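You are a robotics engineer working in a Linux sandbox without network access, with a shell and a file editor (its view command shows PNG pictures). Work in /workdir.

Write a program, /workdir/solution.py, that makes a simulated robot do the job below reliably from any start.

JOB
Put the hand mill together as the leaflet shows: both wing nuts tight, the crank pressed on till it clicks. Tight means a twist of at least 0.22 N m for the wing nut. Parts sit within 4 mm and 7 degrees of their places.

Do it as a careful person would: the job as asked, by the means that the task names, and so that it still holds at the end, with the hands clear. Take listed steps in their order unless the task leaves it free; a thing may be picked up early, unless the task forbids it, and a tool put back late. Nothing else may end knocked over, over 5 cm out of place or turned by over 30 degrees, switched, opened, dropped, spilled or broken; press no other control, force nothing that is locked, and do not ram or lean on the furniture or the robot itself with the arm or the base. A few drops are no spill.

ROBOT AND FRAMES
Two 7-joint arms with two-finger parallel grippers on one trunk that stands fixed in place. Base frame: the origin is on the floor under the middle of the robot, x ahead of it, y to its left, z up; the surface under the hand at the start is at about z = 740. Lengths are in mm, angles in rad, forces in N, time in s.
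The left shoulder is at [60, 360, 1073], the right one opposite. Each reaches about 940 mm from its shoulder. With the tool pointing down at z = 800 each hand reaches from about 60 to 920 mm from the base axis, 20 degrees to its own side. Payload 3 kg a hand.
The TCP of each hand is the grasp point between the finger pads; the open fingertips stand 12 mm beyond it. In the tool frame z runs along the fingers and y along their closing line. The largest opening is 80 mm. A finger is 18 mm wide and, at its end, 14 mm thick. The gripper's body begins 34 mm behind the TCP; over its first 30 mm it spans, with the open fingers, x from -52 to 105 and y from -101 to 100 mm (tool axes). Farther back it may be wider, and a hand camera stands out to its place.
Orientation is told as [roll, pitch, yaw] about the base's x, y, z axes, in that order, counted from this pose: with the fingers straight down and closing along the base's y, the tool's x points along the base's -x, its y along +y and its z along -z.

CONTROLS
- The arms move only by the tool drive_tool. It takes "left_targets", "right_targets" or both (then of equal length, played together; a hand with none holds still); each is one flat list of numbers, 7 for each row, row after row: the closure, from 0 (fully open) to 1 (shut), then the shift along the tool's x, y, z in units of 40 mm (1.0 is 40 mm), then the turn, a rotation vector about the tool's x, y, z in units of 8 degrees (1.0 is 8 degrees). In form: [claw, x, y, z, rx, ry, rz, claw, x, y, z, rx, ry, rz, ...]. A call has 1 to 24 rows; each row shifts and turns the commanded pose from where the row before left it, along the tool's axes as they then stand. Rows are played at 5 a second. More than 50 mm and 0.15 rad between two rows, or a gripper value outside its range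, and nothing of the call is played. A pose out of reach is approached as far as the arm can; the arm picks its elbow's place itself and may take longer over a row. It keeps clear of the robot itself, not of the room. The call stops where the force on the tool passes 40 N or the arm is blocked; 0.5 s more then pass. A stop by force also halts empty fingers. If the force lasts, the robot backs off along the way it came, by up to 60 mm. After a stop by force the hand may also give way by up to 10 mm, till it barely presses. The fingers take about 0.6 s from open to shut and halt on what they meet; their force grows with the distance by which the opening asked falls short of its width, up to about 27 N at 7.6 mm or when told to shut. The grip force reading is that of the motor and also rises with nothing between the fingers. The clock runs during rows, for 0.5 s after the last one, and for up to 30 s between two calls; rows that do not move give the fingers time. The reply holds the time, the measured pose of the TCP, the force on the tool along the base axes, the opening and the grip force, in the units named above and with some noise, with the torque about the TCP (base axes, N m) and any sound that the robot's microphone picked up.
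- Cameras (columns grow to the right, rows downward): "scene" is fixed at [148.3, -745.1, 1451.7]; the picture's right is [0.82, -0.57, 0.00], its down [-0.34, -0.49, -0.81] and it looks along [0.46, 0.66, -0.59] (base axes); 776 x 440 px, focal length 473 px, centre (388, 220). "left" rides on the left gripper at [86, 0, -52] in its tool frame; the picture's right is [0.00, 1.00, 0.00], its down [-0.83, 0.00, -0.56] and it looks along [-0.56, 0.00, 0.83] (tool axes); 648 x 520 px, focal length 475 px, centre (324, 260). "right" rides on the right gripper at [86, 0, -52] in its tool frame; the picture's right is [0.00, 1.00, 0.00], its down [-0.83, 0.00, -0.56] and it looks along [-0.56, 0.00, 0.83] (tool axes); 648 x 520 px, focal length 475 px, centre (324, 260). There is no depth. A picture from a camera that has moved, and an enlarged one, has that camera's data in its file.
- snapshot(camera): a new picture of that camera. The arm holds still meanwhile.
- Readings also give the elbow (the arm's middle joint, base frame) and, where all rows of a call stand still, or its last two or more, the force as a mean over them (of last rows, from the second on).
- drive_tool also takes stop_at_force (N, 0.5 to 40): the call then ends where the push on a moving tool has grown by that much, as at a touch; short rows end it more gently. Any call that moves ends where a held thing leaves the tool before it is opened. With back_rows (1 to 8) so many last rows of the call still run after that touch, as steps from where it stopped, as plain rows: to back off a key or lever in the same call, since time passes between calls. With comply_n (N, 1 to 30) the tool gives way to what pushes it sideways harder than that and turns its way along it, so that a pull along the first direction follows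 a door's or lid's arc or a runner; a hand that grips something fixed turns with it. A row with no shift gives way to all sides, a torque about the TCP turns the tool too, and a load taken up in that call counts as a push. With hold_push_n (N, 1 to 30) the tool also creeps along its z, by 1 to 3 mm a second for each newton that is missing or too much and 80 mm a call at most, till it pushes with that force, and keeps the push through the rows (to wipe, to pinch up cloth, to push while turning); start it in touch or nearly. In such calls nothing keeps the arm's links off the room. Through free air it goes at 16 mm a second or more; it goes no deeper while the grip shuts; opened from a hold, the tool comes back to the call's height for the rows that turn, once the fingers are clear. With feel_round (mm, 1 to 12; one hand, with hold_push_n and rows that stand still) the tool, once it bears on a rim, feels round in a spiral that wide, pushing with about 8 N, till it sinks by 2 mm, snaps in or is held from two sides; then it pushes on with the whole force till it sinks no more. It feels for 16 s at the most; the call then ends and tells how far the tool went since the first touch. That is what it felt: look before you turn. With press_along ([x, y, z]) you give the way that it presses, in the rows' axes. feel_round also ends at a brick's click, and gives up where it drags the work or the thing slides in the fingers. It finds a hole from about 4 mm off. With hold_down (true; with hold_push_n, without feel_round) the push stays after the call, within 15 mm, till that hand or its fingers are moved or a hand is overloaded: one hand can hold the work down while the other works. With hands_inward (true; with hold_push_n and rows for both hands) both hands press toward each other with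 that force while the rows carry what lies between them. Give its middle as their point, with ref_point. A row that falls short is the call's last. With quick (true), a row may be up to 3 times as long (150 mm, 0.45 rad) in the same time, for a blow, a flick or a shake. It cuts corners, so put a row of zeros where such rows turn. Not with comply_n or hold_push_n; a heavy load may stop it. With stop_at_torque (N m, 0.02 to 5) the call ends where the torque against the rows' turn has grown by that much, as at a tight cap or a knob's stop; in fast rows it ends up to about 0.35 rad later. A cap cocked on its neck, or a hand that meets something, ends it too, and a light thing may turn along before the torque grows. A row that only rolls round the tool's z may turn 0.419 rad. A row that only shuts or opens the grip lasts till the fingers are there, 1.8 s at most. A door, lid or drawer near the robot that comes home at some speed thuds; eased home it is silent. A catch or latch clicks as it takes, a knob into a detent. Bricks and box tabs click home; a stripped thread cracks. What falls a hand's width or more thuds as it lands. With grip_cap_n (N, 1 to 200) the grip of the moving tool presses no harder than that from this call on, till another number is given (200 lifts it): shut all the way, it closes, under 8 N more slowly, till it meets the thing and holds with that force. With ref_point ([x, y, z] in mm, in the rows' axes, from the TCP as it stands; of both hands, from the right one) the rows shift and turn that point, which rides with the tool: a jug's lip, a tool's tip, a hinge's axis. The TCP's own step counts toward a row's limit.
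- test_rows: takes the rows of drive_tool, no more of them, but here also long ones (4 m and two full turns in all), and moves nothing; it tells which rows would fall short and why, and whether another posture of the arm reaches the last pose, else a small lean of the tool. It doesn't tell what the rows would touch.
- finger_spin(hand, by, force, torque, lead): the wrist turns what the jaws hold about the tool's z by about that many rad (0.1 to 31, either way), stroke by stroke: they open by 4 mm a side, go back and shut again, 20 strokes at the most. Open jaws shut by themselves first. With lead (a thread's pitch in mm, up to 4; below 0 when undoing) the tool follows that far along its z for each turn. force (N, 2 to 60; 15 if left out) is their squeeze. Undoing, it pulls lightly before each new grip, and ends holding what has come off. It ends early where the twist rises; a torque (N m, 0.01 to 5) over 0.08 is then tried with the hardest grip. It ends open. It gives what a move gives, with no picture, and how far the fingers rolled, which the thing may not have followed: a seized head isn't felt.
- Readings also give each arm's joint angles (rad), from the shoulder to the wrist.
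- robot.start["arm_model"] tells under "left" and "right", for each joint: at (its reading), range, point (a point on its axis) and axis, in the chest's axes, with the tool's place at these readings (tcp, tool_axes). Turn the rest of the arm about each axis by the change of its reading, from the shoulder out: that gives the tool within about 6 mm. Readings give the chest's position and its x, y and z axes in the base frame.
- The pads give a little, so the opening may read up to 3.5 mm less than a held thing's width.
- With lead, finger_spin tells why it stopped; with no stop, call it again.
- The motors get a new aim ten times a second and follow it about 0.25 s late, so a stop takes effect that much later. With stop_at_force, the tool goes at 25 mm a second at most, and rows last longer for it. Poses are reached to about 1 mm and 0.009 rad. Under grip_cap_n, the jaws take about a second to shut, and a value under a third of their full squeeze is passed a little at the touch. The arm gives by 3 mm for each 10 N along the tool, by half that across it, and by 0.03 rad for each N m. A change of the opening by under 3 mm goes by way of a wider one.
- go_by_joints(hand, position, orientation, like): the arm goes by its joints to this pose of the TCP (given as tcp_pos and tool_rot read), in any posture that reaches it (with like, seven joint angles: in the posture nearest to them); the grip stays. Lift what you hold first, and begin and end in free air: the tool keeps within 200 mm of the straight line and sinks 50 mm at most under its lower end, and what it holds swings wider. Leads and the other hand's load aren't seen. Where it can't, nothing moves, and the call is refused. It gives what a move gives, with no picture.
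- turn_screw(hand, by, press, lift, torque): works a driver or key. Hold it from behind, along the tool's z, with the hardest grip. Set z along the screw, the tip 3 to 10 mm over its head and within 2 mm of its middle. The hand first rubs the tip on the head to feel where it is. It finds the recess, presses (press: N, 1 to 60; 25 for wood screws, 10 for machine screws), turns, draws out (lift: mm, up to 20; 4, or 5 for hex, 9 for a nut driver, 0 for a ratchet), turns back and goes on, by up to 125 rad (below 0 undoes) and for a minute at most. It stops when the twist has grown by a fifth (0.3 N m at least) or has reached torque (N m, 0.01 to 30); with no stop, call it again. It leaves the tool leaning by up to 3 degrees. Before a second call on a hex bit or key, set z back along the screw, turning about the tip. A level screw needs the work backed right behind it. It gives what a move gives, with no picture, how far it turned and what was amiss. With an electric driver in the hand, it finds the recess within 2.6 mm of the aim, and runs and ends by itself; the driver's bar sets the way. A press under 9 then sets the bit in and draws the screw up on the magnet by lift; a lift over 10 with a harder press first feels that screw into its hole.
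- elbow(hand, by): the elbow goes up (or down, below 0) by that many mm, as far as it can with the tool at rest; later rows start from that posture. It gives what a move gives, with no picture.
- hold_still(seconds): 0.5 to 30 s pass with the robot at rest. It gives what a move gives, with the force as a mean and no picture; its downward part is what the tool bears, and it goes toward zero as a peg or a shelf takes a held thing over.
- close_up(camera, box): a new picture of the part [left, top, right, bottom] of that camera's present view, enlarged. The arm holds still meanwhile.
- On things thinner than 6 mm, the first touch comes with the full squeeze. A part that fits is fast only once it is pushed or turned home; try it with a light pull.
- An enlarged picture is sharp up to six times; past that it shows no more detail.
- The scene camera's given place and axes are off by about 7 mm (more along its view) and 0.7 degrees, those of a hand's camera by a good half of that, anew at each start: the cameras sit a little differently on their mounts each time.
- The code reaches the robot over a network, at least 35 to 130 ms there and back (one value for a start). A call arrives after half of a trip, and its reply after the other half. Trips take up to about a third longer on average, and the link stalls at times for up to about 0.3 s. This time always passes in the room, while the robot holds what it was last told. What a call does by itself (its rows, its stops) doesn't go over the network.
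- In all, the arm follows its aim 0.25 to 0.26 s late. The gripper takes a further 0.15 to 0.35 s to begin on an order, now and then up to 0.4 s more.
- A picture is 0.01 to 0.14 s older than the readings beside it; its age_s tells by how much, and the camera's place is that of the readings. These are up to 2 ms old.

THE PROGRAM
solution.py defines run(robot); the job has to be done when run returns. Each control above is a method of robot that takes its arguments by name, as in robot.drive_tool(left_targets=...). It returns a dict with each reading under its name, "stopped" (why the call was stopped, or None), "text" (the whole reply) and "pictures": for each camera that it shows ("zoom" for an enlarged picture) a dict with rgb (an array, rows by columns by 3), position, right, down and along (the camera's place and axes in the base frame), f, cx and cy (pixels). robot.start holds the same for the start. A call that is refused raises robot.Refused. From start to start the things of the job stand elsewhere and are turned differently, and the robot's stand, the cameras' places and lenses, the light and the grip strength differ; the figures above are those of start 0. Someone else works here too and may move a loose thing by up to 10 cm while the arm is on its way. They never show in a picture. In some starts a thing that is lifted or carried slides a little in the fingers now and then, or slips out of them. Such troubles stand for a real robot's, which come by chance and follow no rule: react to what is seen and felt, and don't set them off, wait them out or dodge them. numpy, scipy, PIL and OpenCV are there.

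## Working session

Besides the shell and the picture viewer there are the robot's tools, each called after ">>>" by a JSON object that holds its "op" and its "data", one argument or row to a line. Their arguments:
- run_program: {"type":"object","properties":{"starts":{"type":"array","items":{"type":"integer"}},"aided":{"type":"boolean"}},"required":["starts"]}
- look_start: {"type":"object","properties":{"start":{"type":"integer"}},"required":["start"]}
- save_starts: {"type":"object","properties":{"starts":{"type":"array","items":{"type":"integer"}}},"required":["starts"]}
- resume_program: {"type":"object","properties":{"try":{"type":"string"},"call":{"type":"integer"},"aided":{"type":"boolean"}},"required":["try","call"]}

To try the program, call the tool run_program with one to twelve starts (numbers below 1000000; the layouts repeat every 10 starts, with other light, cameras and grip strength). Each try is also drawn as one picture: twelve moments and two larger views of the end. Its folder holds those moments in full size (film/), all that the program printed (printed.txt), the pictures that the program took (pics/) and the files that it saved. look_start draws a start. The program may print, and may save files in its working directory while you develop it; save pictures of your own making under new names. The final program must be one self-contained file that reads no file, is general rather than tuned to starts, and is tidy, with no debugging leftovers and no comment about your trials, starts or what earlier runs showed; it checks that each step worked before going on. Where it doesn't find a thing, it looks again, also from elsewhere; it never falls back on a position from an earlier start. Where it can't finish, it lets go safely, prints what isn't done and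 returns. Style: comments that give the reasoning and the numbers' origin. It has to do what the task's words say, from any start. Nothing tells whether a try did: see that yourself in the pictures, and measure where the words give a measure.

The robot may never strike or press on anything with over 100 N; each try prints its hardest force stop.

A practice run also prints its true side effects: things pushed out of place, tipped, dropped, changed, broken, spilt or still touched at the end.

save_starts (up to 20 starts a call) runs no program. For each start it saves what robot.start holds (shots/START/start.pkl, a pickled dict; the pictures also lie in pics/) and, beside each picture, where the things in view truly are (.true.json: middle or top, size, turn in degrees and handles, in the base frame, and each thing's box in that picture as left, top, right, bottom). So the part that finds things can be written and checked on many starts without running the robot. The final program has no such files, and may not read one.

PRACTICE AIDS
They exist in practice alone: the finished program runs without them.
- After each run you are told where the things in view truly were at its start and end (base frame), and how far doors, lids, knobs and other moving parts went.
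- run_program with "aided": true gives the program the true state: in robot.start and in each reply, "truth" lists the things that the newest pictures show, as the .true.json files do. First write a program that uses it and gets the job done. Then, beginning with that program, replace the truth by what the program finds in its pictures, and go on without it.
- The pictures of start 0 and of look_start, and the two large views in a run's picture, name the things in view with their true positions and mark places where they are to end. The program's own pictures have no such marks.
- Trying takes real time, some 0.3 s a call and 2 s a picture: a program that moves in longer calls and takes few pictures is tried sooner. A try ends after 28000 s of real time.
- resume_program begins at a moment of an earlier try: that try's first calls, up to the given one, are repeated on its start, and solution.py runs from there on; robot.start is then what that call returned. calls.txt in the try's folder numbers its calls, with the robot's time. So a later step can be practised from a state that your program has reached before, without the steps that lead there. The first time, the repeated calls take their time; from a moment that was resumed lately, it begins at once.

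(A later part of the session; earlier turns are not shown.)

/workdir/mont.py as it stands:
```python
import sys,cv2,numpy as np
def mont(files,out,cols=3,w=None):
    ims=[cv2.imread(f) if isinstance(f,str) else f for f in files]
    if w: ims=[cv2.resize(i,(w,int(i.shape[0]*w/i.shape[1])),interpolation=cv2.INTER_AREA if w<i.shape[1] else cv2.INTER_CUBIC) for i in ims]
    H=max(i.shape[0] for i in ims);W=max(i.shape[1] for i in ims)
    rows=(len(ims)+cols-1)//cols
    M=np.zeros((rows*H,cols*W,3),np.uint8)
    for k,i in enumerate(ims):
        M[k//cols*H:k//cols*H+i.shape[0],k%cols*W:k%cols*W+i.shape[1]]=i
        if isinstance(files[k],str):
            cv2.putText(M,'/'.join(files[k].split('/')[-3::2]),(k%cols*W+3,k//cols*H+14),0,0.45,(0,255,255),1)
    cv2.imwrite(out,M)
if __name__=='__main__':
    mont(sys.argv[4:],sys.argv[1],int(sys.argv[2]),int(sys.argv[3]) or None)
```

```bash
cd /workdir; cat src/70_job.py; cat dbg.py; cat off.py
```

```text
# ----------------------------------------------------------------------------
# The job.
# ----------------------------------------------------------------------------
TRIES = 5
TIGHT = 0.32  # N m; 0.22 is asked for, and the rest is margin for the reading's noise
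# Where to try next, across the axis, if a part is stopped at its entry; its holes have 0.5 mm of play.
FEELS = [(0, 0), (0, 0), (0.8, 0), (-0.8, 0), (0, 0.8), (0, -0.8), (1.2, 1.2), (-1.2, -1.2), (1.2, -1.2), (-1.2, 1.2)]


class Job(Bench):
    def watch(self, part):
        """Brings the other hand's camera to where it sees the part go on."""
        observer = self.other(self.arms[part.side])
        target, heading, dip, reach = part.watch
        goal = viewpoint(apply(self.mill.pose, target), heading, dip, reach)
        if distance(observer.tool, goal) > 5:
            observer.jaws(80)
            self.travel(observer, goal)

    def both_views(self, arm, part):
        """From the side of each hand; one view alone tells little about the depth along it."""
        return [self.look(arm), self.look(self.other(arm), part.middle, part.shape.size / 2 + 35)]

    def offset(self, part):
        """How far out along its axis a part is from its home, and how far off that axis (mm, rad)."""
        T = inverse(self.home(part)) @ part.pose
        return T[1, 3], norm(T[[0, 2], 3]), angle_between(T[:3, 1], Y)

    def slide_on(self, arm, part):
        """Brings the held part along its axis onto the mill, to where it can be let go."""
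        def tool(offset, aside=(0, 0)):
            return arm.carrying(self.home(part, offset, arm.grip.roll) @ pose((aside[0], 0, aside[1])))

        self.travel(arm, tool(part.entry + 16))
        for aside in FEELS:
            for standoff in (10, 5, 5):
                self.measure(arm, self.both_views(arm, part))
                offset, off_axis, tilt = self.offset(part)
                if offset < part.entry + 11 and off_axis < 1 and tilt < 0.02:
                    break
                arm.move(tool(part.entry + standoff), step=5, stop_at_force=part.force)
                arm.settle(tool(part.entry + standoff))
            arm.settle(tool(part.entry + 2.5, aside), near=0.25)
            arm.heard = ""
            arm.move(tool(part.release, aside), step=4, stop_at_force=part.force)
            if self.offset(part)[0] < part.release + part.leeway:
                return
            arm.move(tool(part.entry + 6), step=4)
        raise Setback(f"the {part.name} does not go on")

    def inspect(self, arm, part, views):
        """Measures a part that is on the mill; returns its offsets."""
        loose = [Loose(part, part.pose, [1, 4, 1, 0.03, 0.05, 0.03]), Loose(self.mill, self.mill.pose, HELD_STILL)]
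        share = fit(views, loose, (3, 2, 1.3, 0.8, 0.5), self.known(part, self.mill))[0]
        return share, *self.offset(part)

    def push_home(self, arm, part):
        """Pushes a part on with the fingertips.  The hand leans by 30 degrees, so that their
        edge leads, 14 mm ahead of the TCP and 6 mm under it."""
        back, height, opening = part.push

        def tool(offset):
            return self.home(part, offset) @ pose((0, back + 13.8, height + 6), axes_from(leaning(np.pi / 6), Y))

        arm.jaws(opening)
        for force in (10, 15, 20):
            start = tool(self.offset(part)[0] + 10)
            self.travel(arm, start)
            arm.settle(start, near=0.7)
            arm.move(tool(-6), step=4, stop_at_force=force)
            offset = (inverse(tool(0)) @ arm.tool)[:3, 3] @ tool(0)[:3, :3].T @ self.home(part)[:3, 1]
            arm.move(tool(offset + 15), step=8)
            part.pose = self.home(part, max(offset, 0))
            if offset < 2:
                return
        raise Setback(f"the {part.name} does not go home")

    def turn_nut(self, arm, nut, angle, **options):
        """Turns the hand about the stud; an angle above 0 is clockwise."""
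        seat = self.home(nut)
        riding = inverse(seat) @ arm.tool
        angles = np.linspace(0, angle, int(np.ceil(abs(angle) / 0.135)) + 1)[1:]
        return arm.follow([rolled(seat, -a) @ riding for a in angles], **options)

    def nut_roll(self, arm, nut):
        """How far the hand is turned clockwise from having its camera on top."""
        x, _, z = self.home(nut)[:3, :3].T @ arm.tool[:3, 0]
        return 1.2 + wrap(np.arctan2(-x, z) - 1.2)

    def screw_down(self, arm, nut):
        """Half a turn at a time: then the wings are between the fingers again for the next grip."""
        axis, grip = self.home(nut)[:3, 1], nut.grips[0]
        offset = nut.thread
        for _ in range(22):
            seated = not self.turn_nut(arm, nut, np.pi - max(self.nut_roll(arm, nut) - 0.3, 0),
                                       hold_push_n=4, stop_at_torque=0.12)
            offset = max(offset - 0.5, 0)
            while seated and self.nut_roll(arm, nut) < 3.7:
                self.turn_nut(arm, nut, 0.1)
                if arm.reading("torque") @ axis > TIGHT - 0.05 and arm.twist(axis) > TIGHT:
                    return
            # On a seated nut the hub slips till the wings lie against the fingers' edges, 0.5 rad behind.
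            roll = self.nut_roll(arm, nut) - np.pi - 0.3 * seated
            arm.held = None
            arm.jaws(nut.let_go)
            self.turn_nut(arm, nut, roll - self.nut_roll(arm, nut))
            nut.pose = self.home(nut, offset, -roll)
            arm.settle(nut.pose @ grip.pose, near=0.5)
            arm.jaws(0)
            if abs(arm.opening - grip.width) > 3:
                raise Setback("the wing nut is not between the fingers")
        raise Setback("the wing nut does not get tight")

    def crank_arcs(self, crank, grip, room):
        """The tool's clear ways round from the crank's level position till it hangs.  The handle
        turns between the pads; only at the end the hand leans along, away from where the handle is headed."""
        level = self.home(crank, 0, grip.roll)
        down = np.pi / 2 * np.sign(level[2, 2])
        for whole, short in itertools.product((down, -3 * down), (0, 0.4)):
            angles = np.linspace(0, whole - short * np.sign(whole), int(abs(whole) / 0.08))
            poses = []
            for angle in angles[1:]:
                lean = np.sign(whole) * max(0.45 - abs(angles[-1] - angle) / 2, 0)
                handle = apply(rolled(level, angle), (95, 0, 0)) - apply(rolled(level, lean), (95, 0, 0))
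                poses.append((shifted(rolled(level, lean) @ grip.pose, handle), rolled(level, angle)))
            if all(min(room.gap(tool, crank.let_go), room.gap_of(crank, T)) > 8 for tool, T in poses):
                yield [tool for tool, _ in poses], poses[-1][1]

    def in_cranks_way(self, thing):
        crank = self.parts[6]
        if crank.done or thing.name == "crank":
            return False
        return not any(self.crank_arcs(crank, crank.grips[1], Room([thing], self.table)))

    def finish_crank(self, arm, crank):
        if not re.search("snap|click", arm.heard):
            raise Setback("the crank did not click")
        # A light pull tries the catch, and draws back the auger, which has given way by its end play.
        way = self.home(crank)[:3, 1]
        if arm.move(shifted(arm.tool, way * 12), step=2, stop_at_force=8):
            raise Setback("the crank is not caught")
        arm.move(shifted(arm.tool, -way * 1))
        # Let go as it is, it would swing; so it is led down in a light grip.
        room = Room(self.known(self.mill, *(part for part in self.parts if part.on_mill or part is crank)), self.table)
        arm.held = None
        for poses, T in self.crank_arcs(crank, arm.grip, room):
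            if arm.reaches(poses):
                arm.jaws(0, grip_cap_n=5)
                arm.follow(poses)
                break
        arm.jaws(crank.let_go, grip_cap_n=200)
        self.let_go(arm, crank.let_go)
        crank.pose = self.home(crank, 0, np.pi / 2)

    def mount(self, part):
        arm = self.arms[part.side]
        if not part.on_mill:
            if not arm.held:
                if part.pose is None:
                    self.find(arm, part)
                if not self.pick(arm, part, to_mount=True):
                    self.set_aside(arm, part)
                    raise Setback(f"the {part.name} had to be moved first")
            self.watch(part)
            self.slide_on(arm, part)
            part.on_mill = True
            if isinstance(part, WingNut):
                self.screw_down(arm, part)
                part.pose = self.home(part, 0, 0.3 - self.nut_roll(arm, part))
                self.let_go(arm, part.let_go)
            elif isinstance(part, Crank):
                self.finish_crank(arm, part)
            else:
                self.let_go(arm, part.let_go)
        if part.push:
            self.push_home(arm, part)
        part.done = True

    def in_the_way(self, part):
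        """Whether a part could not be gripped any more once the parts before it are on the mill."""
        before = self.parts[:self.parts.index(part)]
        things = [*self.known(part, *before), *(other.at(self.home(other, 0, np.pi / 2 * isinstance(other, Crank)))
                                                for other in before)]
        return not self.holds(self.arms[part.side], part, Room(things, self.table), True) or self.in_cranks_way(part)

    def make_room(self, part):
        if part.pose is None:
            self.find(self.arms[part.side], part)
        if self.in_the_way(part):
            self.set_aside(self.arms[part.side], part)

    def persist(self, step, part):
        for tries_left in range(TRIES, -1, -1):
            try:
                return step(part)
            except Setback as setback:
                if not tries_left:
                    raise
                print(f"Trying again: {setback}.")

    def assemble(self):
        self.survey()
        for part in self.parts[3:]:
            self.persist(self.make_room, part)
        for part in self.parts:
            self.persist(self.mount, part)
        for arm in self.arms.values():
            self.park(arm)


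def run(robot):
    job = Job(robot)
    try:
        job.assemble()
    except (Setback, robot.Refused) as setback:
        print(f"Stopped: {setback}.")
    print("Not done:", [part.name for part in job.parts if not part.done])


# ======================= development harness (not part of the final program) =======================
import time as _time, traceback as _tb, pickle as _pickle
np.set_printoptions(precision=1, suppress=True, linewidth=200)
_log = open('log.txt', 'w'); _print = print
def print(*a): _print(*a, file=_log, flush=True)
_S = dict(n=0, truth=[], job=None, t0=_time.time(), calls=0)
def _t(): return '[%4.0f #%d]' % (_S['job'].arms['left'].readings['time_s'], _S['calls'])
def _draw(view, things, tag):
    im = np.clip(np.exp(view.log) - 10, 0, 255).astype(np.uint8)[:, :, ::-1].copy()
    for t in things:
        for u, v in view.edge_points(t, [o for o in _S['job'].known() if o is not t and o.name != t.name or (o.name == 'wing nut' and o is not t)])[1]:
            cv2.circle(im, (int(u * 16), int(v * 16)), 10, (0, 255, 0), -1, cv2.LINE_AA, 4)
    _S['n'] += 1
    cv2.imwrite('d%03d_%s.jpg' % (_S['n'], tag.replace(' ', '')), im)
    return _S['n']
def _truth(thing):
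    c = [t for t in _S['truth'] if thing.name.split()[0] in t['name']] if thing.name != 'mill' and thing.pose is not None else []
    if not c: return ''
    t = min(c, key=lambda t: norm(vec(*t['centre']) - thing.middle))
    return ' err%s tilt%s' % (thing.middle - t['centre'], t['tilt'])
class _Robot:
    def __init__(self, robot): self.r = robot; self.start = robot.start; self.Refused = robot.Refused
    def __getattr__(self, name):
        def call(**k):
            _S['calls'] += 1
            if _S['calls'] > 1300 or _time.time() - _S['t0'] > 2400: raise RuntimeError('dev cap')
            r = getattr(self.r, name)(**k)
            if r.get('truth'): _S['truth'] = r['truth']
            if name == 'test_rows' and 'every row' not in r['text'] and _S.get('lastreach') != _t()[:5]: _S['lastreach'] = _t()[:5]; print('      reach:', re.sub(r'row [\d, ]+\(', '(', r['text'])[:110].replace('\n', ' '))
            if name == 'drive_tool':
                side = 'left' if 'left_targets' in k else 'right'
                h = re.findall('heard: .*', r['text'])
                if h or (r['stopped'] and not ('stop_at_force' in k or 'stop_at_torque' in k)) or (r['stopped'] and _S.get('v')):
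                    print('    ', _t(), 'STOP', str(r['stopped'])[:150], h, np.array(r[side + '_force']))
            return r
        return call
def _wrap(cls, name, after=None, before=None):
    f = getattr(cls, name)
    def g(self, *a, **k):
        if before: before(self, *a, **k)
        r = f(self, *a, **k)
        if after: after(self, r, *a, **k)
        return r
    setattr(cls, name, g)
_fit = fit
def fit(views, loose, *a, **k):
    _S['share'] = _fit(views, loose, *a, **k); return _S['share']
_init = Job.__init__
def _i(self, robot): _S['job'] = self; _init(self, robot)
Job.__init__ = _i
def _sight(self, r, view, thing, **k):
    if r and not _S.get('quiet'): print(_t(), 'saw', thing.name, thing.middle, 's%.2f' % self.score, _truth(thing), _draw(view, [thing], thing.name))
    elif not r and not _S.get('quiet'): print(_t(), 'no', thing.name, 's%.2f' % self.score, _draw(view, [], 'no' + thing.name))
_wrap(Bench, 'sight', _sight)
def _sv(self, r):
    _S['quiet'] = 0
    print(_t(), 'survey', '; '.join('%s %s' % (t.name, t.middle.round().astype(int)) for t in self.known(self.mill)))
_wrap(Bench, 'survey', _sv, lambda self: _S.update(quiet=1))
_wrap(Bench, 'find_mill', lambda self, r, v: print(_t(), 'mill', self.mill.pose[:3, 3], turn_vector(self.mill.pose[:3, :3]) * 1e3, 'e%.2f' % _S['share'][0], [np.r_[a.camera.mount[:3, 3], turn_vector(a.camera.mount[:3, :3]) * 1e3] for a in self.arms.values()]))
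def _ms(self, r, arm, views):
    p = arm.held; e = arm.grip.pose @ arm.hold; T = inverse(self.home(p, 0, arm.grip.roll or 0)) @ p.pose
    print(_t(), ' held', p.name, 'e%.2f' % r, 'slide', e[:3, 3], turn_vector(e[:3, :3]) * 1e3, 'rel', T[:3, 3], turn_vector(T[:3, :3]) * 1e3, _truth(p), [_draw(v, [p, self.mill], 'held' + p.name) for v in views])
_wrap(Bench, 'measure', _ms)
_wrap(Bench, 'pick', lambda self, r, arm, part, to_mount: print(_t(), 'pick', part.name, r, arm.opening, part.grips.index(arm.grip) if r else ''))
_wrap(Bench, 'put_down', lambda self, r, *a: print(_t(), 'put down'))
_mv = Arm.move
def _move(self, *g, **k):
    r = _mv(self, *g, **k)
    if 'stop_at_force' in k and (not r or _S.get('v')):
        print(_t(), '   touch', self.side, 'left', (g[-1][:3, 3] - self.tool[:3, 3]), 'F', self.reading('force'), 'w', self.opening)
    return r
Arm.move = _move
_wrap(Job, 'slide_on', lambda self, r, arm, p: print(_t(), 'on', p.name, np.array(self.offset(p)) * (1, 1, 1e3)))
_wrap(Job, 'push_home', lambda self, r, arm, p: print(_t(), 'pushed', p.name, np.array(self.offset(p))))
_wrap(Arm, 'twist', lambda self, r, axis: print(_t(), '   twist %.2f' % r, self.opening))
def _tn(self, r, arm, nut, angle, **k):
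    if k and (not r or _S.get('v')): print(_t(), '   stroke', r, 'roll %.2f' % self.nut_roll(arm, nut), apply(inverse(self.home(nut)), arm.tool[:3, 3]), arm.reading('force'), 'T%.2f' % arm.reading('torque')[1], arm.opening)
_wrap(Job, 'turn_nut', _tn)
_wrap(Job, 'mount', lambda self, r, p: print(_t(), '== DONE', p.name, 'real %.0f' % (_time.time() - _S['t0'])))
_run = run
def run(robot):
    try: _run(_Robot(robot))
    except Exception: print(_tb.format_exc())
    _print(''.join(l for l in open('log.txt') if l.startswith(('Trying', 'Stopped', 'Not done', 'Done', 'Traceback', 'RuntimeError')))[-600:])

import pickle,json,time,sys,glob
for f in sorted(glob.glob('/workdir/src/*.py')): exec(open(f).read())
from mont import mont
np.set_printoptions(precision=1,suppress=True,linewidth=170)
class Fake:
    Refused=Exception
    def __init__(s,n): s.start=pickle.load(open(f'/workdir/shots/{n}/start.pkl','rb'))
    def test_rows(s,**k): return {'text':'every row is in reach'}
def draw(view,things):
    im=np.clip(np.exp(view.log)-10,0,255).astype(np.uint8)[:,:,::-1].copy()
    for t in things:
        for u,v in view.edge_points(t,[o for o in things if o is not t])[1]: cv2.circle(im,(int(u*16),int(v*16)),10,(0,255,0),-1,cv2.LINE_AA,4)
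    return im
MILLS={0:(650,-130),1:(650,-130),2:(650,-30),3:(650,-30),4:(650,-130),5:(650,-80),6:(700,-80),7:(650,-30),8:(650,-80),9:(650,70)}
def world(s):
    """A job whose things are where the start pictures show them, corrected by the truth."""
    import os
    j=Job(Fake(s)); f=f'/workdir/v/w{s}.pkl'; things=[j.mill,j.leaflet,j.block,j.rack,*j.parts]
    if os.path.exists(f):
        for t,T in zip(things,pickle.load(open(f,'rb'))): t.pose=T
    else:
        tr=[]
        for c in ('scene','left','right'):
            for t in json.load(open(f'/workdir/shots/{s}/pics/000_{c}.true.json'))['things']:
                if not any(u['centre']==t['centre'] for u in tr): tr.append(t)
        j.mill.pose=pose((*MILLS[s%10],880))
        v=j.view(j.arms['right'],j.robot.start['pictures']['right']); j.sight(v,j.leaflet); j.sight(v,j.block)
        for p in j.parts:
            t=[t for t in tr if p.name.split()[0] in t['name']][0]; tr.remove(t); a=np.radians(t['yaw'])
            R={'auger':turn(Z*a),'eared':np.eye(3),'hubbed':np.eye(3),'bridge':turn(Z*(a-np.pi/2)),'wing':turn(Z*(a+np.pi/2))@UPRIGHT,'crank':turn(Z*(a-np.pi))@turn(X*np.pi),'hopper':UPRIGHT}[p.name.split()[0]]
            p.pose=pose(vec(*t['centre'])-R@p.shape.middle,R)
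        j.rack.pose=j.parts[1].pose
        pickle.dump([t.pose for t in things],open(f,'wb'))
    for a in j.arms.values():
        a.readings[a.side+'_tcp_pos']=[560,520*a.sign,1080]; a.readings[a.side+'_tool_rot']=[0,0,0]
    return j
```

```bash
cd /workdir; ls runs | tail -5; ls runs/026_start0; cat e2.py; cat t3.py; cat quick.py verbose.py; cat runs/025_start0/log.txt | cut -c1-230 | head -120
```

```text
025_start0
025_start1
025_start4
025_start6
026_start0
calls.txt
film
film.png
h0.jpg
h1.jpg
h2.jpg
pics
printed.txt
solution.py
def run(robot):
    j=Job(robot); L,R=j.arms['left'],j.arms['right']
    R.move(pose((560,-450,1080),FINGERS_DOWN),step=35)
    P=vec(620,60,960)
    R.move(viewpoint(P+Z*100,np.pi/2,0.0,520),step=35)
    L.jaws(30)
    for i,yaw in enumerate((0,-np.pi/2,-np.pi)):
        L.move(pose(P,hand_axes(ORIGIN,yaw)),step=35)
        v=j.view(R,robot.close_up(camera='right',box=[140,90,508,385])['pictures']['zoom'])
        im=np.clip(np.exp(v.log)-10,0,255).astype(np.uint8)[:,:,::-1].copy(); im=cv2.resize(im,None,fx=1.5,fy=1.5)
        for lo,hi in hand_boxes(L.opening):
            c=np.array(list(itertools.product(*zip(lo,hi)))); px=v.project(apply(L.tool,c))*1.5
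            for a in range(8):
                for b in range(a):
                    if bin(a^b).count('1')==1: cv2.line(im,tuple(px[a].astype(int)),tuple(px[b].astype(int)),(0,255,0),1)
        cv2.imwrite(f'h{i}.jpg',im[::-1,::-1])
exec(open('off.py').read())
for s in range(10):
    j=world(s); out=f'{s}: '
    for p in j.parts:
        arm=j.arms[p.side]
        if j.in_the_way(p):
            h=j.holds(arm,p,j.room(arm,p),False); R0=Room([j.mill],740); R=j.room(arm,p)
            g=lambda R,h:[round(min(R.gap(backed(T@gr.pose,b),gr.opening) for b in (0,25,50,70)),1) for gr,T in h[:4]]
            h0=j.holds(arm,p,R0,False)
            out+=f'{p.name} {apply(inverse(j.mill.pose),p.middle)[:2]} n={len(h)} {g(R,h)} mill only {len(h0)} {g(R0,h0)}; '
    print(out.replace('np.float64',''))
TRIES=1
_S['v']=1
      reach: left hand would fall short: (row 4: the arm is stretched; short by 5.0 mm and 0.052 rad; no clear posture reac
[  34 #34] mill [ 650.1 -129.7  878.5] [ 0.3  1.1 -1.4] e0.81 [array([ -0.5,  -2. ,   5.3, -10.1,   1. ,  11.5]), array([-2. ,  2.5, -1.5,  1.2, -2.1,  4. ])]
[  57 #54] survey leaflet [1017  -74  871]; block [ 839 -511  749]; rack [910 212 750]; auger [566 243 756]; eared plate [909 178 786]; hubbed plate [909 252 785]; bridge [682  26 749]; wing nut [842 360 749]; wing nut [671 305 74
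[  62 #58] saw auger [566.5 243.5 756.2] s1.60  err[ 0.5  0.5 -1.8] tilt90 1
[  76 #72] pick auger True 36.1 1
[  86 #79]  held auger e0.80 slide [-0.9 -0.9 -1.2] [12.1  0.4 -9.1] rel [  0.9 149.8   1.1] [  0.8  -2.6 -12.2]  err[ 0.1  0.2 -1.3] tilt90 [2, 3]
[  91 #87]  held auger e0.80 slide [-0.2 -0.2 -1.7] [15.7  0.4 -6.1] rel [  0.2 142.8  -0. ] [ 4.5 -5.3  3.9]  err[ 0.1  1.1 -2.1] tilt90 [4, 5]
[ 102 #94] on auger [30.1  0.6  6.9]
[ 115 #104]    touch left left [-0.9 -5.7  1. ] F [0.5 2.  0.4] w 0.0
[ 116 #105] pushed auger [0. 0. 0.]
[ 116 #105] == DONE auger real 143
[ 121 #109] saw eared plate [909.8 178.3 785.5] s1.24  err[-0.2  0.3 -1.5] tilt90 6
[ 131 #118] pick eared plate True 7.2 0
[ 136 #122]  held eared plate e0.82 slide [0.1 0.3 0.4] [ 2.3 -9.7 -2.3] rel [ 1.5 76.9  1.4] [-1.8 -7.8 -2.1]  err[ 0.7  0.7 -2. ] tilt90 [7, 8]
[ 142 #130]  held eared plate e0.80 slide [0.4 0.3 0.3] [  2.1 -11.5  -2.8] rel [-0.  69.7 -0.8] [ 3.3 -0.5 -2.1]  err[ 0.1  0.5 -1.3] tilt90 [9, 10]
[ 149 #136] on eared plate [22.2  0.7  4. ]
[ 163 #144]    touch left left [ 0.4 -5.6  0.9] F [-1.1  1.1 -0.1] w 44.2
[ 164 #145] pushed eared plate [0. 0. 0.]
[ 164 #145] == DONE eared plate real 206
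[ 170 #149] no hubbed plate s1.12 11
      reach: left hand would fall short: (row 8: the arm is stretched; short by 20.0 mm and 0.087 rad; no clear posture rea
[ 175 #165] no hubbed plate s0.76 12
[ 178 #168] no hubbed plate s1.09 13
[ 181 #171] no hubbed plate s0.57 14
[ 184 #174] saw hubbed plate [910.5 251.8 784.8] s1.17  err[ 0.5 -1.2 -1.2] tilt90 15
[ 190 #178] saw hubbed plate [909.3 251.7 784.8] s1.34  err[-0.7 -1.3 -1.2] tilt90 16
[ 203 #190] pick hubbed plate True 7.2 0
[ 210 #195]  held hubbed plate e0.74 slide [-5.9 -1.7 -5.4] [ -1.8 109.4 -37.3] rel [-5.  40.9 -7.3] [ -2.2 101.3 -30.9]  err[-1.4 -1.8  5.2] tilt90 [17, 18]
[ 215 #203]  held hubbed plate e0.87 slide [ -4.3  -0.2 -12.5] [ -1.6 109.8  -6.8] rel [ 2.7 38.6 -7.5] [-3.6 -1.3 29.4]  err[ 0.4 -0.1 -2. ] tilt90 [19, 20]
[ 220 #211]  held hubbed plate e0.86 slide [ -4.1   0.1 -12.6] [ -1.5 107.6  -6. ] rel [ 0.  32.6 -0.1] [ 2.  -4.5  2. ]  err[ 0.2 -0.  -1.5] tilt90 [21, 22]
[ 226 #217] on hubbed plate [16.6  0.2  1.8]
[ 240 #226] pushed hubbed plate [0. 0. 0.]
[ 240 #226] == DONE hubbed plate real 307
[ 244 #230] saw bridge [683.7  25.3 748.4] s1.42  err[-0.3 -0.7 -1.6] tilt90 23
[ 255 #240] pick bridge True 19.2 0
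[ 257 #244]  held bridge e0.83 slide [ 0.2  0.  -0.7] [21.3 -1.6 -2.2] rel [-0.2 67.6 -2.4] [20.   1.2 -6.6]  err[ 0.2 -0.  -1.5] tilt89 [24, 25]
[ 262 #252]  held bridge e0.83 slide [ 0.3  0.2 -1. ] [23.7  5.9  3.6] rel [ 0.3 62.5 -0.2] [1.4 9.8 7.8]  err[ 0.4 -0.2 -1.6] tilt90 [26, 27]
[ 270 #258] on bridge [8.2 1.  2. ]
[ 280 #266]    touch left left [ 0.4 -6.6  1.4] F [0.5 1.9 0.1] w 0.1
[ 281 #267] pushed bridge [0.6 0.  0. ]
[ 281 #267] == DONE bridge real 352
[ 292 #272] saw wing nut [841.7 360.5 748.8] s1.75  err[-0.3 -0.5 -2.2] tilt0 28
[ 305 #285] pick wing nut True 14.0 0
[ 311 #292]  held wing nut e0.86 slide [ 0.2  1.4 -2.1] [ 21.8 109.6  -9.9] rel [ 3.2 32.3  0. ] [ 17.7 110.4  -0.3]  err[ 0.6 -0.8 -0.2] tilt91 [29, 30]
[ 316 #300]  held wing nut e0.86 slide [ 0.4  1.6 -1.8] [ 24.3 120.7  -5.9] rel [-0.4 24.8  0.5] [ 6.9 15.2  4. ]  err[ 0.8 -0.3 -0.8] tilt91 [31, 32]
[ 322 #306]    touch left left [-0.3 -9.8  0.4] F [ 0.3 -0.7  1.6] w 14.1
[ 323 #309]  held wing nut e0.87 slide [ 0.   1.5 -1.9] [ 11.2 117.4 -11.3] rel [-0.7 20.7  0.1] [-13.5  -3.  -10.4]  err[ 0.7 -0.4 -0.5] tilt92 [33, 34]
[ 328 #315]    touch left left [-0.  -1.8 -0.1] F [ 0.5 -0.4 -0.5] w 14.1
[ 328 #315] on wing nut [5.3 0.1 8.8]
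[ 542 #419]    stroke False roll 1.19 [ 0.5 12.5  1.3] [-0.1  0.2 -0.7] T-0.02 13.0
[ 550 #429]    twist 0.28 13.8
[ 553 #433]    twist 0.30 13.8
[ 556 #437]    twist 0.31 13.9
[ 559 #441]    twist 0.43 14.0
[ 562 #443] == DONE wing nut real 719
[ 571 #448] saw wing nut [671.2 303.8 748.7] s1.60  err[ 0.2 -0.2 -2.3] tilt0 35
[ 575 #451]    touch left left [-0.6  0.1 -0.2] F [ 0.5 -0.3  0.8] w 29.9
Trying again: the fingers did not get hold of the wing nut.
[ 579 #456] saw wing nut [671.1 304.2 748.5] s1.62  err[ 0.1  0.2 -2.5] tilt0 36
[ 590 #466] pick wing nut True 13.9 0
[ 597 #473]  held wing nut e0.87 slide [ 0.   1.9 -0.6] [11.2  4.3 13.8] rel [ 2.4 30.7 -2.4] [14.8  3.1 17.5]  err[ 0.5 -0.6 -0.7] tilt90 [37, 38]
[ 602 #481]  held wing nut e0.87 slide [-0.2  1.6 -1.1] [-0.7  8.9 18.4] rel [ 0.1 24.7 -0.2] [-14.5   5.4   6. ]  err[ 0.3 -0.6 -0.8] tilt91 [39, 40]
[ 608 #487]    touch left left [ 0.5 -2.2 -0.4] F [0.1 0.  0.4] w 13.9
[ 608 #487] on wing nut [5.7 0.6 1.8]
[ 802 #577]    stroke False roll 1.74 [ 1.1 13.7  1.7] [-0.2  1.4 -0.5] T0.02 13.3
[ 820 #600]    twist 0.38 14.0
[ 824 #602] == DONE wing nut real 1035
[ 828 #606] saw crank [ 660.7 -438.5  750.9] s1.58  err[ 0.7  1.5 -1.1] tilt90 41
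[ 843 #620] pick crank True 23.5 1
[ 854 #628]  held crank e0.82 slide [-0.3  1.1  0.4] [-9.7 -0.8 -1.1] rel [ 0.1 34.6  0.7] [-7.  -3.4 -2.4]  err[ 0.   0.2 -1.1] tilt90 [42, 43]
[ 859 #636]  held crank e0.80 slide [0.2 2.  1.3] [-8.2  0.1 -0.6] rel [-0.2 29.5  0.2] [-0.4 -0.7 -3.1]  err[-0.1  0.4 -1.8] tilt90 [44, 45]
[ 864 #644]  held crank e0.81 slide [0.1 2.3 1.1] [-7.   0.7 -0.7] rel [-0.8 22.  -0. ] [ 0.8 -0.1 -3.1]  err[ 0.2 -0.1 -1.6] tilt90 [46, 47]
     [ 869 #650] STOP None ['heard: snap'] [ 1.6 -7.1 -1.8]
[ 871 #650] on crank [-2.7  1.   3.3]
Trying again: the crank is not caught.
[ 872 #651] == DONE crank real 1099
     [ 876 #656] STOP None ['heard: pop'] [-0.8  0.2 -1.4]
[ 885 #659]  held crank e0.47 slide [-6.7  1.9  4.7] [-84.3   6.8 -68.8] rel [  7.6 -64.5 -68.1] [   69.3 -2256.2  2089.7]  err[ 4.5 -5.  -3.8] tilt8 [48, 49]
[ 889 #666]  held crank e0.62 slide [-4.3 -2.9  9.7] [-54.7  80.1 -36.5] rel [ -3.  -70.1 -56.3] [ -120.7 -2176.8  2232.2]  err[ 1.8 -2.6 -6.7] tilt6 [50, 51]
[ 892 #671]  held crank e0.81 slide [ 0.6  1.8 16.8] [-155.2   79.5    3.1] rel [ -3.9 -73.3 -61.7] [   30.6  2312.  -2087.6]  err[-0.5  0.5 -1. ] tilt6 [52, 53]
[ 896 #675]    touch right left [ -0.3  -0.6 -19. ] F [ 0.  -0.3 -1.2] w 23.8
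[ 896 #675] on hopper [-167.   253.8   10.5]
[ 899 #677] == DONE hopper real 1145
Not done: []
```

View /workdir/runs/025_start0/film.png

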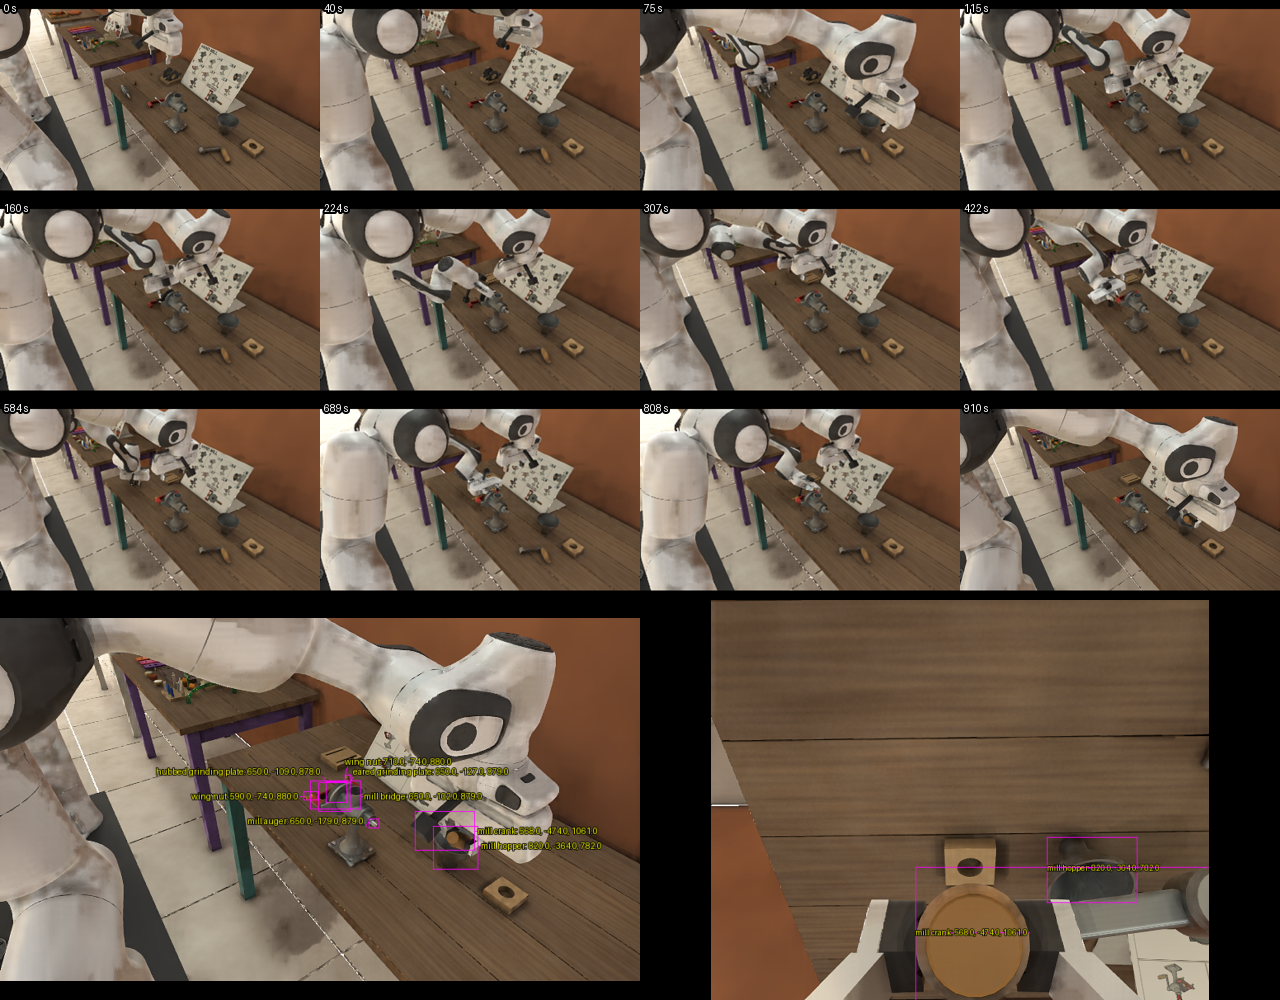

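```bash
cd /workdir; cat runs/025_start0/printed.txt | tail -30; for s in 1 4 6; do echo == $s; cut -c1-200 runs/025_start$s/log.txt | tail -32; done
```

```text
Trying again: the fingers did not get hold of the wing nut.
Trying again: the crank is not caught.
Not done: []

== 1
      reach: left hand would fall short: (row 4: the arm is stretched; short by 5.0 mm and 0.052 rad; no clear posture reac
[  38 #34] mill [ 649.8 -129.9  881.4] [1.9 1.3 1.7] e0.80 [array([ 1.4,  0.8, -2. ,  3.6, -1.9,  4. ]), array([ 0.3,  2.8,  6.2, -9.2,  7. , -0.1])]
[  64 #54] survey leaflet [1041 -120  874]; block [ 840 -510  752]; rack [912 211 753]; auger [678 190 759]; eared plate [911 177 789]; hubbed plate [910 253 788]; bridge [649  -6 751]; wing nut [607 
[  64 #54] pick wing nut False 79.9 
Trying again: the wing nut lies where it cannot be gripped.
[  64 #54] pick wing nut False 79.9 
Stopped: the wing nut lies where it cannot be gripped.
Not done: ['auger', 'eared plate', 'hubbed plate', 'bridge', 'wing nut', 'wing nut', 'crank', 'hopper']
== 4
[  87 #81] put down
[  92 #85] saw auger [608.7 232.8 756.3] s1.61  err[-0.3 -0.2 -1.7] tilt90 3
[ 102 #94] pick auger True 36.0 1
[ 111 #101]  held auger e0.80 slide [ 0.5 -0.7 -0.4] [0.2 0.2 6.4] rel [ -1.7 148.3   1.4] [-7.1  1.8  0.7]  err[ 0.1  0.  -1.9] tilt89 [4, 5]
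[ 113 #105]  held auger e0.80 slide [ 0.6 -0.9  0. ] [-1.6  0.2  5.4] rel [  0.5 141.6  -0. ] [ 2.1 -2.   2.2]  err[ 0.2  0.4 -1.6] tilt90 [6, 7]
[ 123 #112] on auger [29.3  1.   3.1]
[ 136 #120]    touch left left [-1.2 -6.2  0.6] F [0.5 2.  0.2] w 0.1
[ 136 #121] pushed auger [0.2 0.  0. ]
[ 136 #121] == DONE auger real 169
[ 142 #125] saw eared plate [909.  178.1 785.3] s1.24  err[-1.   0.1 -1.7] tilt90 8
[ 156 #139] pick eared plate True 6.8 0
[ 162 #143]  held eared plate e0.84 slide [ 1.1 -0.4  0.9] [  0.1 -22.8   0.4] rel [-0.1 75.6  0.9] [  0.8 -12.2  -0.4]  err[-0.2 -0.2 -1.8] tilt90 [9, 10]
[ 167 #151]  held eared plate e0.83 slide [ 1.2 -0.3  0.5] [ -0.7 -23.1   2.6] rel [-0.7 69.5 -0.2] [-3.8  1.5  1.7]  err[ 0.2 -0.2 -2. ] tilt90 [11, 12]
[ 174 #157] on eared plate [22.6  0.6  7. ]
[ 187 #164]    touch left left [-0.9 -6.1  2. ] F [ 0.2  1.6 -0.1] w 43.6
[ 188 #165] pushed eared plate [0.1 0.  0. ]
[ 188 #165] == DONE eared plate real 231
[ 194 #169] saw hubbed plate [909.8 250.1 785.7] s1.18  err[-0.2 -2.9 -0.3] tilt90 13
[ 205 #179] pick hubbed plate True 6.7 0
[ 212 #184]  held hubbed plate e0.86 slide [-0.3 -0.2 -1.3] [-4.7  8.6 -3.7] rel [ 2.2 44.3 -1.7] [-2.4  1.2 18.8]  err[-0.1  0.1 -2.5] tilt90 [14, 15]
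[ 217 #192]  held hubbed plate e0.86 slide [-0.  -0.3 -1.1] [-4.1  2.7 -3.2] rel [ 0.7 37.3  0.2] [ 4.2 -4.7  0.6]  err[-0.4  0.1 -1.4] tilt90 [16, 17]
[ 223 #198] on hubbed plate [16.7  0.5  8. ]
[ 236 #204]    touch left left [-0.5 -6.3  0.4] F [0.4 2.4 0.3] w 0.0
[ 237 #205] pushed hubbed plate [0.3 0.  0. ]
[ 237 #205] == DONE hubbed plate real 292
[ 241 #209] saw bridge [628.9  -2.1 748. ] s1.50  err[-0.1 -1.1 -2. ] tilt90 18
[ 246 #212]    touch left left [ 0.5 -0.6 -1. ] F [0.6 0.5 0. ] w 40.1
Trying again: the fingers did not get hold of the bridge.
[ 250 #217] saw bridge [629.3  -1.6 747.7] s1.46  err[ 0.3 -0.6 -2.3] tilt90 19
     [ 261 #230] STOP stopped in row 1 (left hand): the force on the tool passed its limit at 40 N (the readings are from after the stop); the commanded pose is now the mea [] [0.  0.1 0.3]
Stopped: the fingers did not get hold of the bridge.
Not done: ['bridge', 'wing nut', 'wing nut', 'crank', 'hopper']
== 6
      reach: left hand would fall short: (row 6: the arm is stretched; short by 12.0 mm and 0.052 rad; no clear posture rea
[ 166 #152] no hubbed plate s0.71 12
[ 169 #155] no hubbed plate s0.00 13
[ 172 #158] no hubbed plate s0.89 14
[ 176 #161] no hubbed plate s0.64 15
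[ 178 #164] no hubbed plate s0.45 16
[ 182 #167] no hubbed plate s0.65 17
      reach: left hand would fall short: (row 13: the arm would meet the other arm; short by 22.0 mm and 0.0 rad; no clear 
      reach: right hand would fall short: (row 7: the arm is stretched; short by 23.0 mm and 0.07 rad; no clear posture rea
[ 190 #189] no hubbed plate s0.49 18
[ 193 #192] no hubbed plate s0.00 19
[ 195 #195] no hubbed plate s0.75 20
[ 198 #198] no hubbed plate s0.74 21
[ 201 #201] no hubbed plate s0.70 22
[ 204 #204] no hubbed plate s0.51 23
[ 207 #207] no hubbed plate s0.52 24
Trying again: the hubbed plate is not to be seen.
      reach: left hand would fall short: (row 11: the arm is stretched; short by 5.0 mm and 0.0 rad; no clear posture reach
[ 212 #223] no hubbed plate s0.63 25
[ 214 #226] no hubbed plate s0.36 26
[ 218 #229] no hubbed plate s0.77 27
[ 221 #232] no hubbed plate s0.64 28
[ 224 #235] no hubbed plate s0.53 29
[ 228 #238] no hubbed plate s0.63 30
      reach: left hand would fall short: (row 19: the arm is stretched; short by 22.0 mm and 0.0 rad; no clear posture reac
[ 234 #244] no hubbed plate s0.59 31
      reach: right hand would fall short: (row 13: the arm would meet the other arm; short by 48.0 mm and 0.0 rad; no clear
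[ 241 #269] no hubbed plate s0.68 32
[ 243 #272] no hubbed plate s0.50 33
[ 245 #275] no hubbed plate s0.51 34
Stopped: the hubbed plate is not to be seen.
Not done: ['hubbed plate', 'bridge', 'wing nut', 'wing nut', 'crank', 'hopper']
```

```bash
cd /workdir; nproc; grep -rhi -E "slip|left the|leaves|no longer" runs/*/printed.txt runs/*/log.txt runs/*/calls.txt 2>/dev/null | cut -c1-330 | sort | uniq -c | sort -rn | head -20; grep -rli -E "slip|left the" runs/*/printed.txt runs/*/log.txt runs/*/calls.txt; head -5 runs/025_start0/calls.txt | cut -c1-200; ls runs/025_start6/pics | head -20; cat runs/025_start6/pics/$(ls runs/025_start6/pics | grep json | grep -v true | tail -1)
```

```text
2
1 0.5 s test_rows
2 3.2 s drive_tool
3 3.3 s test_rows
4 7.0 s drive_tool
5 7.1 s snapshot
000_left.json
000_left.png
000_right.json
000_right.png
000_scene.json
000_scene.png
006_left.json
006_left.png
009_left.json
009_left.png
013_left.json
013_left.png
016_left.json
016_left.png
025_right.json
025_right.png
029_right.json
029_right.png
032_right.json
032_right.png
{"position": [421.3, -570.9, 1166.7], "right": [0.0, 1.0, -0.0044], "down": [0.8897, 0.002, 0.4566], "along": [0.4566, -0.0039, -0.8897], "f": 474.9, "cx": 324.0, "cy": 260.0, "age_s": 0.086}
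```

```bash
cd /workdir; python3 mont.py m.jpg 3 500 runs/025_start6/d01[0-3]*.jpg runs/025_start0/d006*.jpg runs/025_start0/d016*.jpg; ls runs/025_start6/d01[0-3]*.jpg
```

```text
runs/025_start6/d010_heldearedplate.jpg
runs/025_start6/d011_nohubbedplate.jpg
runs/025_start6/d012_nohubbedplate.jpg
runs/025_start6/d013_nohubbedplate.jpg
```

View /workdir/m.jpg

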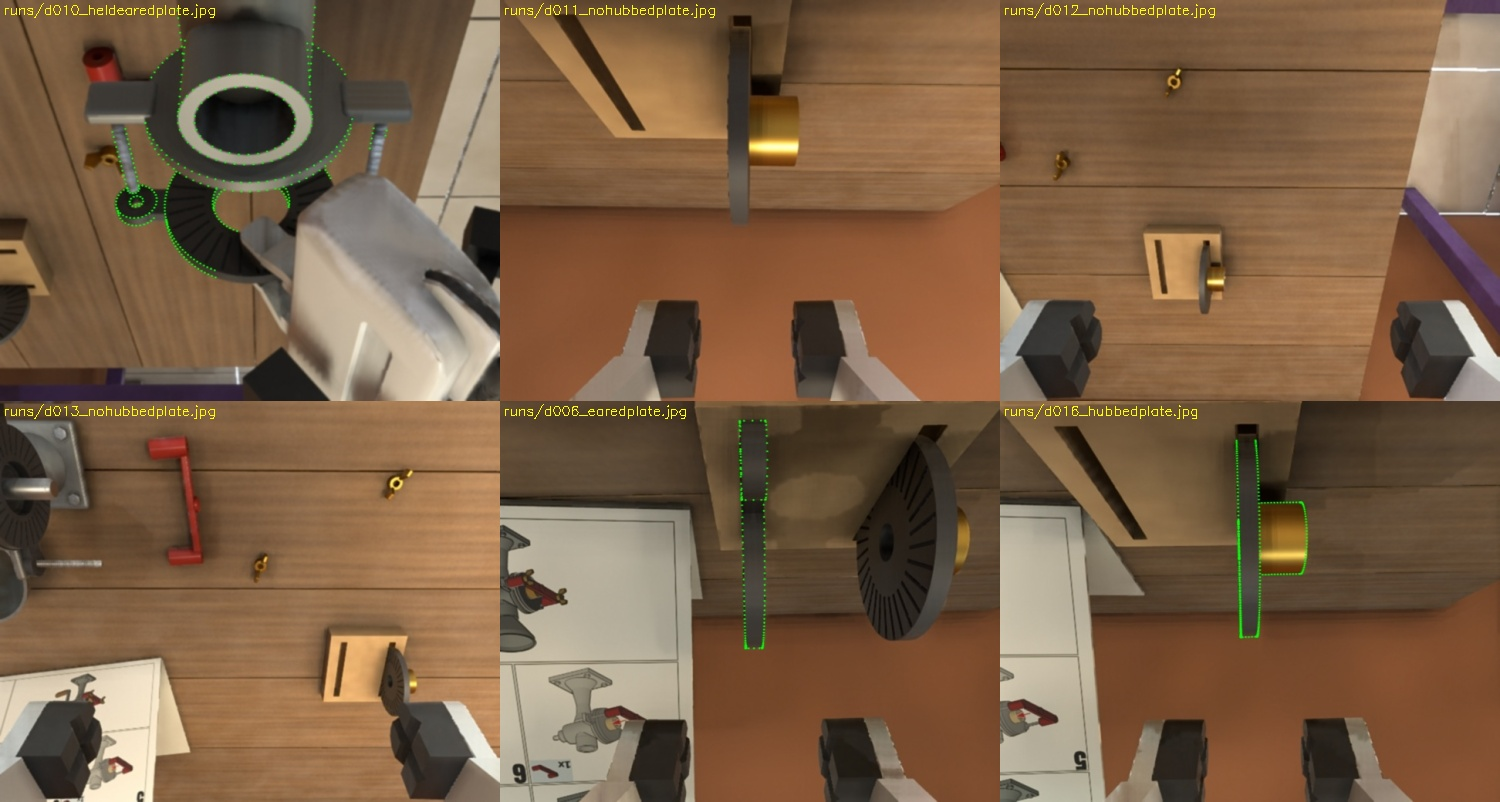

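```bash
cd /workdir; grep -rh -i -E "stopped in row" runs/*/printed.txt runs/*/log.txt 2>/dev/null | sed -E 's/.*stopped in row [0-9]+//' | cut -c1-110 | sed -E 's/[0-9.]+/N/g' | sort | uniq -c | sort -rn | head; ls runs
```

```text
     15  (left hand):
      3  (left hand): the force on the tool changed by as much as was asked; the  []
      2  (left hand): the force on the tool changed by as much as was asked; the commanded pose now lies on the row's 
      1  (right hand): the force on the tool changed by as much as was a []
      1  (left hand): the torque grew by the amount asked; the commanded []
      1  (left hand): the force on the tool passed its limit at N N (the readings are from after the stop); the comma
      1  (left hand): the force on the tool changed by as much as was asked; the c []
      1  (left hand): the force on the tool changed by as much as was as []
      1  (left hand): the arm was blocked; the commanded pose is now the measured one
      1  (left hand): the arm was blocked; the commanded pose is now the measured  ['the left forearm leant on somethi
002_start0
003_start0
004_start0
005_start0
006_start0
007_start0
008_start0
009_start0
010_start0
011_start0
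012_start0
013_start0
014_start0
015_start0
016_start0
017_start0
018_start0
019_start0
020_start0
022_start0
023_start0
024_start0
025_start0
025_start1
025_start4
025_start6
026_start0
```

```bash
cd /workdir; grep -rh -A2 -E "stopped in row [0-9]+ \(left hand\):\s*$" runs/*/printed.txt | head -20; grep -l -i -E "thud" runs/*/printed.txt; grep -h -i -E -B3 -A2 "thud" runs/*/printed.txt | cut -c1-260 | head -50; grep -rh -i "forearm leant" runs/*/printed.txt | cut -c1-400
```

```text
camtop 0 12.4 [ 0.3 -0.6  0.7] [-0.01  0.03  0.  ] stopped in row 14 (left hand):
camtop 25 15.1 [-0.1  0.3  0.6] [-0.03  0.02  0.02] stopped in row 20 (left hand):
camtop 35 15.5 [-0.1  0.  -0.3] [-0.02 -0.01 -0.01] stopped in row 22 (left hand):
camtop 45 15.3 [-0.2  0.9  0. ] [ 0.   -0.02 -0.03] stopped in row 24 (left hand):
camtop 55 17.3 [-0.4  0.5  0.6] [ 0.   -0.02  0.02] stopped in row 4 (left hand): 
camtop 65 29.2 [-0.7 -0.2 -0.1] [0.01 0.03 0.  ] stopped in row 24 (left hand):
camlow 15 14.1 [-0.3  0.4 -0.2] [ 0.02 -0.02  0.  ] stopped in row 18 (left hand):
camlow 20 14.7 [-0.2 -0.4  0.8] [ 0.03  0.02 -0.03] stopped in row 18 (left hand):
camlow 25 14.8 [-0.2 -0.1  0. ] [ 0.    0.02 -0.01] stopped in row 20 (left hand):
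camlow 30 15.1 [ 0.1 -0.2  1. ] [-0.02  0.01  0.02] stopped in row 21 (left hand):
camlow 40 23.3 [ 0.1 -0.2  0.1] [ 0.04  0.02 -0.04] stopped in row 21 (left hand):
side 15 15.3 [-0.4  0.4 -0.6] [ 0.01 -0.05 -0.01] stopped in row 18 (left hand):
side 20 15.8 [0.1 0.1 0.9] [-0.02  0.01  0.02] stopped in row 18 (left hand):
side 25 16.6 [-0.7  2.1 -0.3] [-0.04 -0.03 -0.04] stopped in row 20 (left hand):
side 35 25.7 [ 0.8 -0.1 -0.4] [-0.03  0.01  0.02] stopped in row 20 (left hand):
side 45 41.2 [ 0.2 -0.6 -0.2] [-0.02 -0.02  0.02] stopped in row 18 (left hand):
at 522.1 [ 819.2 -415.1  827.7] F [-0.4  0.2  0.4] T [-0.02  0.02 -0.02] w 20.2 q [-0.27  1.01  0.3   1.18 -0.3   1.    0.07] None []
grip 523.3 [ 819.1 -414.9  828.2] F [0.2 0.6 0.9] T [0.08 0.04 0.01] w 3.3 q [-0.27  1.01  0.3   1.18 -0.3   1.    0.06] None []
touch 205.1 [593.6  -0.3 898. ] F [-0.1  0.  -0.1] T [0.04 0.   0.  ] w 14.2 26.8 stopped in row 3 (left hand): the arm was blocked; the commanded pose is now the measured  ['the left forearm leant on something, up to 15 N', 'hardest press of base, trunk or arm so far: 34 N', 'stops so far: 8']
```

```bash
cd /workdir; grep -l -i -E "w 0\.[0-9]|w -0\.[0-9]" runs/0[01]*/printed.txt runs/02[0-4]*/printed.txt; grep -h -E -o "(stopped|ended)[^\[]{0,140}" runs/*/printed.txt | sed -E 's/[0-9.]+/N/g' | sort | uniq -c | sort -rn | cut -c1-200| head -20; grep -h -i -E "heard" runs/*/printed.txt | grep -o -E "heard: [a-z ]*" | sort | uniq -c
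```

```text
runs/008_start0/printed.txt
runs/009_start0/printed.txt
runs/010_start0/printed.txt
runs/016_start0/printed.txt
runs/018_start0/printed.txt
runs/022_start0/printed.txt
     15 stopped in row N (left hand):
      3 stopped in row N (left hand): the force on the tool changed by as much as was asked; the  
      2 stopped in row N (left hand): the force on the tool changed by as much as was asked; the commanded pose now lies on the row's line, as far along as
      1 stopped': None, 'text': 'left hand would fall short: row N, N (row N: the arm is stretched; short by N mm and N rad; another posture of the a
      1 stopped': None, 'text': 'every row is in reach', 'every row is in reach': '', 'truth': 
      1 stopped', 'text', 'time_s', 'left_tcp_pos', 'left_tool_rot', 'left_force', 'left_torque', 'left_opening', 'left_grasp_force', 'left_joint angles', 
      1 stopped', 'text', 'taken', 'pictures'])
      1 stopped in row N (right hand): the force on the tool changed by as much as was a 
      1 stopped in row N (left hand): the torque grew by the amount asked; the commanded 
      1 stopped in row N (left hand): the force on the tool changed by as much as was asked; the commanded pose now lies on the row's line, as far along a
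      1 stopped in row N (left hand): the force on the tool changed by as much as was asked; the c 
      1 stopped in row N (left hand): the force on the tool changed by as much as was as 
      1 stopped in row N (left hand): the arm was blocked; the commanded pose is now the measured one
      1 stopped in row N (left hand): the arm was blocked; the commanded pose is now the measured  
      1 stopped in row N (left hand): 
      1 stopped None
      2 heard: snap
```

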